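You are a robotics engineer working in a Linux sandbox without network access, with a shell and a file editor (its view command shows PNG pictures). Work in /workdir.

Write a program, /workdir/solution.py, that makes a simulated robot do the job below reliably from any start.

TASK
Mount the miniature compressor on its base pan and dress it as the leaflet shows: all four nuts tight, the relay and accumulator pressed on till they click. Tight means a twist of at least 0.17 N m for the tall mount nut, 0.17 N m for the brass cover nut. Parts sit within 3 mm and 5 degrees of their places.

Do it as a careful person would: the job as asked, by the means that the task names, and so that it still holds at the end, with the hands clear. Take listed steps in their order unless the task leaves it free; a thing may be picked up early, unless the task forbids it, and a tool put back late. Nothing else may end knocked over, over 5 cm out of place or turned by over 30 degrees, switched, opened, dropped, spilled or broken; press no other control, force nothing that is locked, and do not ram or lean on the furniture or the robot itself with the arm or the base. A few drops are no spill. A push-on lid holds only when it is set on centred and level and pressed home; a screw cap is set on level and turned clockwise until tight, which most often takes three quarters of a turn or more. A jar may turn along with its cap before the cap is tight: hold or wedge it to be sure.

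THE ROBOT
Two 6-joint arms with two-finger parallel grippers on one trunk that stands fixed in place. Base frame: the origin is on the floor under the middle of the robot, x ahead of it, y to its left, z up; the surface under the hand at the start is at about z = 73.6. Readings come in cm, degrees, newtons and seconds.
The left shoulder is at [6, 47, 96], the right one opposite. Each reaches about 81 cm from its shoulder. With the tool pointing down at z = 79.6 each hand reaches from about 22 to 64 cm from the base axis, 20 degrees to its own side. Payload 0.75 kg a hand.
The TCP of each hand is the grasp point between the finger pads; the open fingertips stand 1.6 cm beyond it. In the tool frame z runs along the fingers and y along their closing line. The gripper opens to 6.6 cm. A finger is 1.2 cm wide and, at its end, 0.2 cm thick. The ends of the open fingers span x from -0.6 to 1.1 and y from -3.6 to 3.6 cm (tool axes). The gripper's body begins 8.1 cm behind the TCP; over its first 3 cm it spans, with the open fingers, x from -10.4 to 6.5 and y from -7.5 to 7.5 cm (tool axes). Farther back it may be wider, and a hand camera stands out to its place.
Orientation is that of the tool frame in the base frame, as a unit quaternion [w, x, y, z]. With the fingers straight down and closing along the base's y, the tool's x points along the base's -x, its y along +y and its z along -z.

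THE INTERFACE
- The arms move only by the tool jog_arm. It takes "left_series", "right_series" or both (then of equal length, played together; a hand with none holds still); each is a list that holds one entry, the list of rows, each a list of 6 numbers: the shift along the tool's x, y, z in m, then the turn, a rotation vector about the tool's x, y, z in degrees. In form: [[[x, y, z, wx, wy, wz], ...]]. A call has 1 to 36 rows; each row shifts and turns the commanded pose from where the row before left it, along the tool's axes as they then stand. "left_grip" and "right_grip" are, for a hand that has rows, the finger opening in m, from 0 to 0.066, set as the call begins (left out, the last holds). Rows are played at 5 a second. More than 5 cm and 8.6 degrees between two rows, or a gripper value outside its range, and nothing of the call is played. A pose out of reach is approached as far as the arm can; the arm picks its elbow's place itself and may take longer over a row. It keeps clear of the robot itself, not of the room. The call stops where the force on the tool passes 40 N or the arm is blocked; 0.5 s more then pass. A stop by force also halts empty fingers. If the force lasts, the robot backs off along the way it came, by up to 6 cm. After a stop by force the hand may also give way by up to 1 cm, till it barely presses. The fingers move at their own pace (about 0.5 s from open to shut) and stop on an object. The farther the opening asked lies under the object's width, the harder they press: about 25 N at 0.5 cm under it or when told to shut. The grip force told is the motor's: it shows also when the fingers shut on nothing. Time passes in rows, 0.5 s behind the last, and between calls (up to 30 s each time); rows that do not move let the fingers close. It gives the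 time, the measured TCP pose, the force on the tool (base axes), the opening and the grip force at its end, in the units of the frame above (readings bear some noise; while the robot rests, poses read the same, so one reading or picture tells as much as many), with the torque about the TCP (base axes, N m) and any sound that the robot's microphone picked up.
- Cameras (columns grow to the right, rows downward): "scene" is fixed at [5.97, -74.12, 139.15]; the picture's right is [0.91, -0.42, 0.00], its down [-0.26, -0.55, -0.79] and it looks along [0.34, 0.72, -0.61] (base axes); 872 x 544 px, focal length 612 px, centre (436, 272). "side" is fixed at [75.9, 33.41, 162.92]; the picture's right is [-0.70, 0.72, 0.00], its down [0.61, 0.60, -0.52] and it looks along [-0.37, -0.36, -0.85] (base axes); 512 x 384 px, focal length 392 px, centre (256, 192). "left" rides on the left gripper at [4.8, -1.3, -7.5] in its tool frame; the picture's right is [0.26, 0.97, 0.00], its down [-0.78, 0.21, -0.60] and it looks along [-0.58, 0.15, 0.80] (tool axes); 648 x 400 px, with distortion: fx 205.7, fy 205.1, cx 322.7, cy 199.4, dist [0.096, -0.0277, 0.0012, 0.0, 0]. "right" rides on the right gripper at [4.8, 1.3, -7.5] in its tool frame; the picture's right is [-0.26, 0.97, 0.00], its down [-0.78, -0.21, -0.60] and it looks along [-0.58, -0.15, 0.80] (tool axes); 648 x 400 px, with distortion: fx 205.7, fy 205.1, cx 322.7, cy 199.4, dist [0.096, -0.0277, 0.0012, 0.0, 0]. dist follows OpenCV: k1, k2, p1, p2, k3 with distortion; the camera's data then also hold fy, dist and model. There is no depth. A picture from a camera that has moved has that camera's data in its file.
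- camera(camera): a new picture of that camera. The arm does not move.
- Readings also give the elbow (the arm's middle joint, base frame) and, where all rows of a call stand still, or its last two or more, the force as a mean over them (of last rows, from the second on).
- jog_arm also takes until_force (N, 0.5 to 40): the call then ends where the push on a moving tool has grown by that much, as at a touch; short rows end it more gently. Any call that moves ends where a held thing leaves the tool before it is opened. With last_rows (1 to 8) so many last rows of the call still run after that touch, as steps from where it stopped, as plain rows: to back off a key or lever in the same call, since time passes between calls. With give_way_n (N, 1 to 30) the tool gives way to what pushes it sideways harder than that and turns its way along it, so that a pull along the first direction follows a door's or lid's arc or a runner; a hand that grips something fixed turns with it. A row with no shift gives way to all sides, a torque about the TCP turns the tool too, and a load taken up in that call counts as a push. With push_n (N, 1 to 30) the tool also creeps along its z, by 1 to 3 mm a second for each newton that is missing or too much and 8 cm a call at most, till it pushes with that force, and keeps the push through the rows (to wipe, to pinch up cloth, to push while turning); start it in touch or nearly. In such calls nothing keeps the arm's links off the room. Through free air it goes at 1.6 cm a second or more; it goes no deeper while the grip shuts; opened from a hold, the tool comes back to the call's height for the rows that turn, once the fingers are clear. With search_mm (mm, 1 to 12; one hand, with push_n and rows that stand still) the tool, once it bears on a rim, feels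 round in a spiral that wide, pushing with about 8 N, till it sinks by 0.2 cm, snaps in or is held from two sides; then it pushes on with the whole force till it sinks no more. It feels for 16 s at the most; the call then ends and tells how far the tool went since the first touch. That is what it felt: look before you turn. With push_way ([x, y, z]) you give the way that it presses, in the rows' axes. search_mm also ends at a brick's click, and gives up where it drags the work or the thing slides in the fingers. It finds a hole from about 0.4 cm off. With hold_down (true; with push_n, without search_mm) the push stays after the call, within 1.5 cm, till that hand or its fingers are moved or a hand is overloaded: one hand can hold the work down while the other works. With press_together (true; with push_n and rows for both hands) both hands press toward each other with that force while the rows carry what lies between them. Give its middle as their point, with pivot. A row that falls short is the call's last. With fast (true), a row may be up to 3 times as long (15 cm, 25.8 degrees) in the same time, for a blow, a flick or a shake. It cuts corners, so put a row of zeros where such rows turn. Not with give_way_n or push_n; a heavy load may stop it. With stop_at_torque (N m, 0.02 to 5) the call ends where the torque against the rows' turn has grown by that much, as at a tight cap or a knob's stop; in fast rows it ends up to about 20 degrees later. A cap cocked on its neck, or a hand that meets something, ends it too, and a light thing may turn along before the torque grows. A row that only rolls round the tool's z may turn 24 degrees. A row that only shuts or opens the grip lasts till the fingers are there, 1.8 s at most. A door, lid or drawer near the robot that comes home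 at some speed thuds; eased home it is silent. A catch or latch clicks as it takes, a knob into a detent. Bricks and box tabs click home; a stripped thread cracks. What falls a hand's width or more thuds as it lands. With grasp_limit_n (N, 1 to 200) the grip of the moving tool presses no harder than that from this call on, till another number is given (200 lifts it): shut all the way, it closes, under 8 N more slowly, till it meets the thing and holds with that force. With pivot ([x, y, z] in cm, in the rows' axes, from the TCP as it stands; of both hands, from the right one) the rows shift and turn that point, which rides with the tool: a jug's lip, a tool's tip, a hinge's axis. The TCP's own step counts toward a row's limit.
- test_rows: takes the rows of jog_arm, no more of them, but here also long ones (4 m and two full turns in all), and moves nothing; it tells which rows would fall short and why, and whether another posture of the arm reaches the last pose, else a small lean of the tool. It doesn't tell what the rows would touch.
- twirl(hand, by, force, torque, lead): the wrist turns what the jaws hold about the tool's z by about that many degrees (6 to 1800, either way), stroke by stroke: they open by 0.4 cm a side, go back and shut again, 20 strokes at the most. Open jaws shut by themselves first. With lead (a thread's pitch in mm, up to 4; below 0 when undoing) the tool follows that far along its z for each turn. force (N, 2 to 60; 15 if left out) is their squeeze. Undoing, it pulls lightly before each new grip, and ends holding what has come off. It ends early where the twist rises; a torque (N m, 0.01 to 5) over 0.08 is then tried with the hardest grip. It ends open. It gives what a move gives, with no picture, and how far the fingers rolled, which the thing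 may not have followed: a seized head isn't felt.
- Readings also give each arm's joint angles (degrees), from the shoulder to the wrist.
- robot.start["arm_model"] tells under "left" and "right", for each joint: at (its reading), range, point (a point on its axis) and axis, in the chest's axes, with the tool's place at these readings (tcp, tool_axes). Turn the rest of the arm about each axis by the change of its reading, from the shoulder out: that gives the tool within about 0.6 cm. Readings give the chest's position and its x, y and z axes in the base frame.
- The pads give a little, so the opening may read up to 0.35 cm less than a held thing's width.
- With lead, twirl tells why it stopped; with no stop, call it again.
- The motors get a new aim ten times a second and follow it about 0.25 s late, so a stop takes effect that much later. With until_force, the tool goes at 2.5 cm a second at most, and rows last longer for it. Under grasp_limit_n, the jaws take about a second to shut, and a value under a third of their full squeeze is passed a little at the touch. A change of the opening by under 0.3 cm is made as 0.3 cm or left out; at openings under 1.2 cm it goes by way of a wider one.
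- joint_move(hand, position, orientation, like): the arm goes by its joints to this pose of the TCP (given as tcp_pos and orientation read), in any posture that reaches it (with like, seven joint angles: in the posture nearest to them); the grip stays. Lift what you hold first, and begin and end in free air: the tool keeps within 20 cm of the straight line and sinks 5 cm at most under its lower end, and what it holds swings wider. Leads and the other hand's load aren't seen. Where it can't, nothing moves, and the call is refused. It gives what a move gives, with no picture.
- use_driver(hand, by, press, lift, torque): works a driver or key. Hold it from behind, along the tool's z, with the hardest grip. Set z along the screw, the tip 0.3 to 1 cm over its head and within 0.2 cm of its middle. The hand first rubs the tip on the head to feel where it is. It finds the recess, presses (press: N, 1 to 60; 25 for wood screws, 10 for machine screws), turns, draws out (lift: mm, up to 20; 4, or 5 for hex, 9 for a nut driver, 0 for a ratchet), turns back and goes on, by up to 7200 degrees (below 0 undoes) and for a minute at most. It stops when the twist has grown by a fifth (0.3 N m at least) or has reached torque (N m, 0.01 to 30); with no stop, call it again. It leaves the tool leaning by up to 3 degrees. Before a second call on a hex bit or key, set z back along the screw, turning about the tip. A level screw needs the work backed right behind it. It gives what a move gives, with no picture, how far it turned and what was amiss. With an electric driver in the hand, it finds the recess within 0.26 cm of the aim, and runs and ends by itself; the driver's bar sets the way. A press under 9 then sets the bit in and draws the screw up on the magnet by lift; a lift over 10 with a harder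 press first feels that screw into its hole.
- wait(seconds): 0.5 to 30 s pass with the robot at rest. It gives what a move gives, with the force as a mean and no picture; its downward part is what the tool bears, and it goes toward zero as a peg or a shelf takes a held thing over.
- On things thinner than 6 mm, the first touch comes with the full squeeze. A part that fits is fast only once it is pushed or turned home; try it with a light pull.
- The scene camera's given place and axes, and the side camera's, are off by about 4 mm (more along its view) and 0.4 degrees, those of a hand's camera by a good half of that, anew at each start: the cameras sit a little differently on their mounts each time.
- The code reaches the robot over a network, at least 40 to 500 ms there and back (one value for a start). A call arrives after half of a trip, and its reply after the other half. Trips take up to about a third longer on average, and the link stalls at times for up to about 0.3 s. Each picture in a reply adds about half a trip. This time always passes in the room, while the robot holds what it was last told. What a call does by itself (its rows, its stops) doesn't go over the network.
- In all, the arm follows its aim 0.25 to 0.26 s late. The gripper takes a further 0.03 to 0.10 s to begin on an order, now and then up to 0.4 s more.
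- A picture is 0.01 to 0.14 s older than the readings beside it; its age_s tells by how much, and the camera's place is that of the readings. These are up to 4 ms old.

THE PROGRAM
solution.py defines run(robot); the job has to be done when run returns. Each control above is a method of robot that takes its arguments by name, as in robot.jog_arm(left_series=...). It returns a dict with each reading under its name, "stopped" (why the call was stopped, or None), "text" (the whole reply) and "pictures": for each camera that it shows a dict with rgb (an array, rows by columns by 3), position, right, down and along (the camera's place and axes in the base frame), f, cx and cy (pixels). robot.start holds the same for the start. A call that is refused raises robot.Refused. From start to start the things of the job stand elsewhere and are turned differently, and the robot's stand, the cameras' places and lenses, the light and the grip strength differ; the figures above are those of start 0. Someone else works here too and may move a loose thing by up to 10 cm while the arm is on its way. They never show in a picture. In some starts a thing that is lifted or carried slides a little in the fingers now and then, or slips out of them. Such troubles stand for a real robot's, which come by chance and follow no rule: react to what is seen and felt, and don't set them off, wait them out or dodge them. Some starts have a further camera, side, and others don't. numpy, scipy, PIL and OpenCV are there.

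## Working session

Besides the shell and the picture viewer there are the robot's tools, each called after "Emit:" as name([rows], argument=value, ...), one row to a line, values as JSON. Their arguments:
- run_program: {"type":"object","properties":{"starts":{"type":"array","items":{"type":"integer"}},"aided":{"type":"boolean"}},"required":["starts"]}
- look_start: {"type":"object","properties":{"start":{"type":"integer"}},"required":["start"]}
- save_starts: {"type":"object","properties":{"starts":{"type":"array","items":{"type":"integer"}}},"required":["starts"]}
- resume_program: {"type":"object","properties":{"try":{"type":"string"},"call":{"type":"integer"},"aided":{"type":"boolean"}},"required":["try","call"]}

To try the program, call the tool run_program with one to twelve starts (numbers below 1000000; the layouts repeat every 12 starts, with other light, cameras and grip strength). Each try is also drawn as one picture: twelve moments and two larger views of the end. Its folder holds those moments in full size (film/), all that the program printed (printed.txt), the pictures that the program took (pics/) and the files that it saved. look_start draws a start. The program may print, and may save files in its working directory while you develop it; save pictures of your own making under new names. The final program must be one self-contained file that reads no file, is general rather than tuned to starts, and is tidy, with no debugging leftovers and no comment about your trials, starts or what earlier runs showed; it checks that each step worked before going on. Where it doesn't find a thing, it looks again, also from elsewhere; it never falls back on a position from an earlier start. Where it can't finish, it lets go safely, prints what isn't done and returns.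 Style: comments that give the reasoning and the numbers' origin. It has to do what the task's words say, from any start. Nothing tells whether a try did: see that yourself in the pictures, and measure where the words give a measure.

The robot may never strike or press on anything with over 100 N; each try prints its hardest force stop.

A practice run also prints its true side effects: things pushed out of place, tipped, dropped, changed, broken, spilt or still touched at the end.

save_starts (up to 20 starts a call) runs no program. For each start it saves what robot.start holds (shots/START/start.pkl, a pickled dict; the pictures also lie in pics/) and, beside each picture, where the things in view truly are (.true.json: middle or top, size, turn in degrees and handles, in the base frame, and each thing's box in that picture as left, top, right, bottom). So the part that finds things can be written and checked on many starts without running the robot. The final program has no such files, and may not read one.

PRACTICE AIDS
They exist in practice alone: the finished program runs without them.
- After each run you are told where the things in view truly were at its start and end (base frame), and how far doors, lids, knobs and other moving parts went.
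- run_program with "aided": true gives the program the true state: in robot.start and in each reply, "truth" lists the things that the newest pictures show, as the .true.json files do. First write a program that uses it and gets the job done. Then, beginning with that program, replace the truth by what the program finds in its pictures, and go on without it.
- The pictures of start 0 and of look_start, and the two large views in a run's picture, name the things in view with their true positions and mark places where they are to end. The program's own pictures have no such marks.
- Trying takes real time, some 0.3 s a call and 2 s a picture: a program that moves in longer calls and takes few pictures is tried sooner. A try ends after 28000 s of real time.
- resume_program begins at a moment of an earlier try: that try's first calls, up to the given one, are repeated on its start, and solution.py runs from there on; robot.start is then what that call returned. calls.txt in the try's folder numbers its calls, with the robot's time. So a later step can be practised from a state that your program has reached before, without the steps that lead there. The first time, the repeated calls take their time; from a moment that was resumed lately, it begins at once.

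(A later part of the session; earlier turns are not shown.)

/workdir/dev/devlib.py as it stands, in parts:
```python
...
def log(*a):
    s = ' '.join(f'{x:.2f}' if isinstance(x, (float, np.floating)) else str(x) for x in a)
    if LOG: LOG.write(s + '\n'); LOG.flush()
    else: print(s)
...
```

```bash
cd /workdir; grep -h "^board\|^pan \[" runs/032*/log.txt | cut -c1-110 | paste - - ; W=150 ./lq 032_start15 255 273; W=150 ./lq 032_start19 145 165;  W=210 ./lq 032_start19 1440 1482
```

```text
board 75.78 [44.46 -4.09 74.84] 2.06 [ 0.08 -0.2  57.  ] 0.52 0.52 0.52	pan [ 3.89  1.55 -0.06] 2.06 0.49 0.23 0.29 0.28
board 75.43 [56.87 -1.92 74.77] 10.58 [ 0.51 -0.18 57.  ] 0.48 0.48 0.48	pan [ 3.89  1.51 -0.02] 10.52 0.50 0.17 0.27 0.23
board 74.89 [54.42 -8.02 74.97] 6.98 [ 0.17 -0.12 57.  ] 0.53 0.53 0.52	pan [ 3.9   1.56 -0.01] 6.94 0.49 0.18 0.26 0.24
board 74.45 [52.61 -8.34 74.42] 6.79 [ 0.27 -0.2  57.  ] 0.50 0.50 0.50	pan [3.89 1.57 0.02] 6.71 0.49 0.18 0.27 0.20
board 74.77 [ 47.34 -15.07  74.68] -13.41 [ 0.39 -0.24 57.  ] 0.49 0.49 0.41	pan [3.85 1.53 0.05] -13.40 0.48 0.23 0.27 0.25
board 74.59 [55.05 -1.47 74.69] 10.77 [-0.27  0.13 57.  ] 0.51 0.51 0.51	pan [ 3.89  1.51 -0.01] 10.67 0.49 0.20 0.28 0.25
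board 74.83 [ 46.07 -11.12  74.24] -4.53 [ 0.27 -0.17 57.  ] 0.53 0.53 0.53	pan [ 3.93  1.52 -0.02] -4.53 0.46 0.18 0.27 0.20
board 75.63 [59.4  33.57 74.47] -15.27 [ 1.16  0.71 56.98] 0.29 0.26 0.24	board 75.19 [ 46.51 -14.66  74.61] -14.62 [ 0.19 -0.27 57.  ] 0.54 0.54 0.54
pan [ 3.92  1.57 -0.01] -14.66 0.53 0.21 0.29 0.24	board 74.08 [46.45 -4.3  74.1 ] -7.30 [ 0.33  0.01 57.  ] 0.55 0.55 0.54
pan [3.93 1.52 0.05] -7.28 0.52 0.24 0.27 0.27	board 74.71 [43.1   2.29 74.04] 8.24 [ 0.36  0.09 57.  ] 0.51 0.51 0.51
pan [3.93 1.45 0.05] 8.19 0.46 0.21 0.27 0.24	board 74.33 [45.97 -6.45 74.09] -12.07 [-0.16 -0.02 57.  ] 0.50 0.50 0.50
pan [ 3.88  1.49 -0.09] -12.20 0.46 0.21 0.26 0.24	board 75.84 [60.34  0.35 75.52] 14.08 [-0.07  0.04 57.  ] 0.44 0.44 0.44
pan [ 3.92  1.55 -0.07] 14.13 0.48 0.17 0.27 0.24	pan [-7.64 -5.44 -0.03] -4.88 0.47 0.20 0.26 0.23
 refit rubber mount [-0.01 0. 0.02] [ 0.03 1.86 -0.02] 0.74 59 snap24
 hold False [41.38 -7.67 82.65] 1.91 TRUE [41.5, -7.6, 82.8] y-158 t1
 refit pan [-0. 0. 0.] [-0. -0. -0.08] 0.57 130 snap25
 above [0.08 0.03 4.92] TRUE [41.0, -7.2, 81.7] y-158 t2
 lower 4.52 [0.13 0.02 4.55] [0.2 0.8 2.7]
 lower 4.12 [ 0.07 -0.01 4.11] [0. 1. 1.5]
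 lower 3.87 [0.02 0. 3.95] [-0.2 1. 0.5]
 refit rubber mount [-0.01 0. 0.02] [ 0.11 1.86 -0.06] 0.77 59 snap26
 hold False [40.81 -7.27 80.53] 0.35 TRUE [41.0, -7.2, 80.7] y-158 t2
 lower 3.55 [ 0.07 -0.17 3.76] [-1. 1. 2.2]
 lower 3.15 [ 0.03 -0.07 3.35] [-4.8 5.5 1. ]
 lower 2.75 [ 0.02 -0.04 3.02] [-3.7 6.2 0.5]
 lower 2.35 [ 0.11 -0.18 2.95] [-4.5 5.6 5. ]
 lower 1.95 [ 0.03 -0.2 2.3 ] [-3.7 3.6 2.2]
 lower 1.55 [ 0.09 -0.29 2.12] [-0.8 1.8 6.6]
 lowered [ 0.09 -0.29 2.12] [-0.8 1.8 6.6] TRUE [41.0, -7.3, 79.0] y-158 t6
 trouble over the seat the rubber mount does not go into its seat
TROUBLE the rubber mount does not go into its seat
 above [-0.02 -0. 5.05] TRUE [56.0, -16.7, 81.8] y-63 t0
 lower 4.65 [-0.07 -0.03 4.7 ] [-3.8 -3.4 1.2]
 lower 4.25 [0.24 0.12 4.74] [-1.5 0.1 1.6]
 lower 3.85 [0.29 0.2 4.47] [-2.8 -1.2 5.8]
 refit rubber mount [-0.02 -0.01 0.02] [-0. 3.53 0. ] 0.75 59 snap10
 hold False [ 56.57 -16.94 81.27] 1.21 TRUE [56.2, -16.5, 81.2] y-63 t3
 lowered [0.29 0.2 4.47] [-2.8 -1.2 5.8] TRUE [56.2, -16.5, 81.2] y-63 t3
 refit rubber mount [-0.01 -0. 0.01] [-0.06 4.2 0.03] 0.68 59 snap11
 hold False [ 56.61 -16.73 82.68] 1.60 TRUE [56.3, -16.3, 82.6] y-63 t3
 refit pan [-0.01 0.01 -0. ] [-0. -0. -0.02] 0.64 71 snap12
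 above [ 0.06 -0. 4.77] TRUE [56.0, -16.7, 81.5] y-62 t4
 lower 4.37 [0.25 0.29 4.65] [-2.9 -1.9 1.6]
 lower 3.97 [0.19 0.21 4.37] [-3.6 -1.7 5.7]
 refit rubber mount [-0.01 -0. 0.01] [-0.03 5.02 0.02] 0.75 59 snap13
 hold False [ 56.5 -16.89 81.19] 1.04 TRUE [56.1, -16.5, 81.1] y-62 t4
 lowered [0.19 0.21 4.37] [-3.6 -1.7 5.7] TRUE [56.1, -16.5, 81.1] y-62 t4
 trouble over the seat the rubber mount does not go into its seat
TROUBLE the rubber mount does not go into its seat
 refit cover [-0.15 0.02 0.42] [0.07 4.59 0.01] 0.76 43 snap149
 hold False [ 49.41 -15.49 91.11] 0.33 TRUE [49.1, -15.0, 90.7] y-94 t5
 refit compressor [0. 0. 0.] [0. 0. 0.] 0.00 0 snap150
 above [0.04 0.02 2.71] TRUE [49.3, -14.7, 89.2] y-94 t5
 lower 2.31 [0.06 0.11 2.45] [0.4 0. 1.2]
 lower 1.91 [0. 0.02 1.91] [0.1 0.5 1.9]
 lower 1.51 [-0.02 0.02 1.46] [1.9 1.3 1.2]
 lower 1.11 [ 0.01 -0.02 1.44] [-2.7 -2.8 4.1]
 lower 0.71 [ 0.04 -0.01 1.43] [-3.6 -1.7 9.1]
 stuck [ 0.04 -0.01 1.43] [-3.6 -1.7 9.1] TRUE [49.3, -14.7, 88.0] y-94 t5
# 1450 j r 2 {'push_n': 9, 'search_mm': 2.5, 'push_way': [-0.505, -0.000, 0.862]} 2888.90 [48.88, -14.43, 88.16] F [-2.9, -3.3, 1.1] w 5.59 28.40 stopped in row 2 (right hand): it sank and bears again, or is he
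 lowered [ 0.05 -0.05 0.51] [-5.6 -5. -1.6] TRUE [49.2, -14.7, 87.1] y-93 t0
 refit cover [-0.22 -0.03 0.3 ] [-0.48 -0.15 -0.29] 0.68 44 snap151
 hold False [ 49.64 -15.09 90.5 ] 0.63 TRUE [49.4, -14.6, 90.1] y-94 t0
 refit compressor [0. 0. 0.] [0. 0. 0.] 0.00 0 snap152
 above [0.04 0.03 2.53] TRUE [49.3, -14.7, 89.1] y-93 t1
 lower 2.13 [0.15 0.02 2.27] [-0.1 0.9 1.4]
 lower 1.73 [0.2 0.05 2.04] [-1.4 -1.1 -1.1]
 lower 1.33 [0.17 0.11 1.77] [ 3.4 3.5 -0.1]
 lower 0.93 [0.1 0.07 1.45] [3.8 4.9 6.1]
 stuck [0.1 0.07 1.45] [3.8 4.9 6.1] TRUE [49.3, -14.7, 88.0] y-94 t0
# 1462 j r 2 {'push_n': 9, 'search_mm': 2.5, 'push_way': [-0.504, -0.002, 0.863]} 2909.00 [48.86, -14.36, 88.69] F [-2.4, -4.1, -1.7] w 5.59 27.70 stopped in row 2 (right hand): it sank and bears again, or is h
 lowered [-0.01 0.01 1.23] [-5.2 -5.5 -2. ] TRUE [49.2, -14.7, 87.8] y-95 t1
 refit cover [-0.17 -0.04 0.32] [-0.58 -0.13 -0.35] 0.67 44 snap153
 hold False [ 49.52 -15.09 90.45] 0.15 TRUE [49.3, -14.6, 90.1] y-94 t1
 refit compressor [ 0.02 -0.06 0. ] [-0. 0. 0.4] 0.51 6 snap154
 above [0.01 0.05 2.74] TRUE [49.3, -14.7, 89.3] y-95 t0
 lower 2.34 [ 0.04 -0.04 2.02] [ 4.9 5.6 -0.3]
 lower 1.94 [ 0.08 -0.03 1.98] [3. 2.4 0.6]
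 lower 1.54 [-0.05 -0.12 0.83] [-4.5 -5.5 1. ]
 lower 1.14 [-0.04 -0. 0.75] [-0.6 0.7 -1. ]
 lower 0.74 [-0.03 0.02 0.51] [ 0.4 0.6 -0.1]
 lower 0.34 [-0.03 0.02 0.44] [-3.6 -3.2 -0.2]
 lower -0.06 [0.03 0.02 0.37] [-8.4 -6.7 10.2]
 stuck [0.03 0.02 0.37] [-8.4 -6.7 10.2] TRUE [49.2, -14.7, 87.0] y-94 t0
# 1477 j r 2 {'push_n': 9, 'search_mm': 2.5, 'push_way': [-0.507, -0.001, 0.861]} 2943.70 [48.66, -14.38, 88.13] F [10.8, 5.9, 7.6] w 5.59 28.00 | the right tool went since the first touch: [-0.22, -0.01, -0.02
 lowered [-0.22 -0.11 0.39] [-4.4 -3.4 -1.4] TRUE [49.0, -14.8, 87.0] y-96 t1
 trouble over the seat the cover does not go into its seat
TROUBLE the cover does not go into its seat
```

```bash
cd /workdir; cat > tw <<'E'
#!/usr/bin/env python3
import sys,glob,re
for f in sorted(glob.glob(f'/workdir/runs/{sys.argv[1]}_start*/log.txt')):
    t=[];s=0;turned=0;p=[]
    for l in open(f):
        w=l.replace('[',' ').replace(']',' ').split()
        if not w: continue
        if w[0]=='twist': t.append(round(100*float(w[-1])))
        if w[0]=='stroke': s+=1; t+=['|']*bool(t)
        if w[0]=='turned': turned+=1
        if w[0]=='press': p.append(w[1]+('!' if w[-1]=='True' else ''))
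        if w[0]=='MOUNTED':
            if 'nut' in l: print(f.split('/')[3][9:],w[1],'starts',turned,'strokes',s,*t[-22:])
            elif p: print('      ',w[1],*p)
            t=[];s=0;turned=0;p=[]
E
chmod +x tw; ./tw 032
```

```text
12 tall starts 1 strokes 9 17 18 20 28 28 33 25 27 29 25 18 23 19 14 11 8 1 12 22 22 29 31
12 tall starts 1 strokes 8 | | | | | 14 20 15 11 3 4 11 13 19 20 18 20 24 26 28 30 32
12 tall starts 1 strokes 7 13 9 14 16 17 21 20 26 21 20 16 14 12 8 3 11 16 19 30 29
       accumulator 10 14 18 15 20!
       relay 10 14 18 15 20!
12 brass starts 1 strokes 7 8 7 12 14 13 20 25 25 20 25 13 15 15 7 6 4 8 12 19 29 29
14 tall starts 1 strokes 7 8 9 16 14 20 17 22 24 22 29 33
14 tall starts 1 strokes 7 19 16 16 19 22 24 25 24 26 30 32
14 tall starts 1 strokes 7 18 18 16 13 15 13 8 6 9 20 21 21 22 28 31 28 41 39
       accumulator 10 14 18 15 20 24!
15 tall starts 1 strokes 7 8 13 9 10 13 17 21 22 25 30 28 33 35
15 tall starts 1 strokes 7 10 9 13 17 18 17 23 29 32
15 tall starts 1 strokes 7 16 22 24 18 14 10 23 23 24 30 33
       accumulator 10 14 18 15!
       relay 10 14 18 15 20 24!
15 brass starts 1 strokes 7 17 17 20 26 30 33
16 tall starts 1 strokes 9 3 1 3 | 6 5 6 3 3 4 2 5 | 13 6 3 6 13 20 26 31 29
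16 tall starts 1 strokes 7 18 16 19 21 21 27 28 28 32 34
16 tall starts 1 strokes 7 9 9 9 14 15 14 10 20 25 22 26 28 25 31 34
       accumulator 10 14 18 15 20 24!
       relay 10 14 18 15 20 24!
16 brass starts 1 strokes 8 12 22 23 24 22 14 22 15 9 11 5 8 11 17 27 26 30 27 29 39
19 tall starts 1 strokes 9 23 24 24 27 6 13 13 9 20 19 24 25 15 -7 -4 -1 0 4 -4 17 | 30
19 tall starts 1 strokes 8 14 14 13 20 19 24 25 22 29 26 24 11 14 6 6 13 17 23 12 20 30 34
19 tall starts 1 strokes 7 6 10 11 17 16 21 19 22 23 21 17 17 9 9 11 21 22 25 23 29 29
       accumulator 10 14 18 15 20 24!
       relay 10 14 18 15 20 24!
19 brass starts 1 strokes 7 10 7 11 10 12 16 15 20 19 26 26 28 32 31
20 tall starts 2 strokes 7 1 10 13 12 15 14 11 19 23 20 26 27 29 29
20 tall starts 1 strokes 7 11 20 17 18 21 23 23 31 28 34 31
20 tall starts 2 strokes 7 18 23 24 28 27 29 34
       accumulator 10 14 18 15 20 24!
       relay 10 14 18 15 20 24 28!
20 brass starts 1 strokes 7 18 19 24 24 25 30 29
21 tall starts 1 strokes 7 2 13 18 22 13 18 20 22 25 28 27 33 35
21 tall starts 1 strokes 7 11 17 19 17 20 20 27 25 26 27 33 33
21 tall starts 1 strokes 7 13 22 19 23 36 32
       accumulator 10 14 18 15 20 24!
       relay 10 14 18 15 20 24!
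21 brass starts 1 strokes 7 8 16 17 21 26 25 26 29 35
22 tall starts 1 strokes 8 0 4 2 6 7 4 5 | | | | 14 16 15 23 23 21 24 24 26 31 31
22 tall starts 1 strokes 8 16 15 13 15 19 18 24 22 22 28 26 30 32
22 tall starts 1 strokes 7 5 10 12 8 21 12 26 19 20 32 26 32 31
       accumulator 10 14 18!
       relay 10 14 18 15 20 24!
22 brass starts 1 strokes 9 2 -1 3 -1 10 3 -1 | 8 7 6 12 15 19 20 18 22 21 29 24 31 30
```

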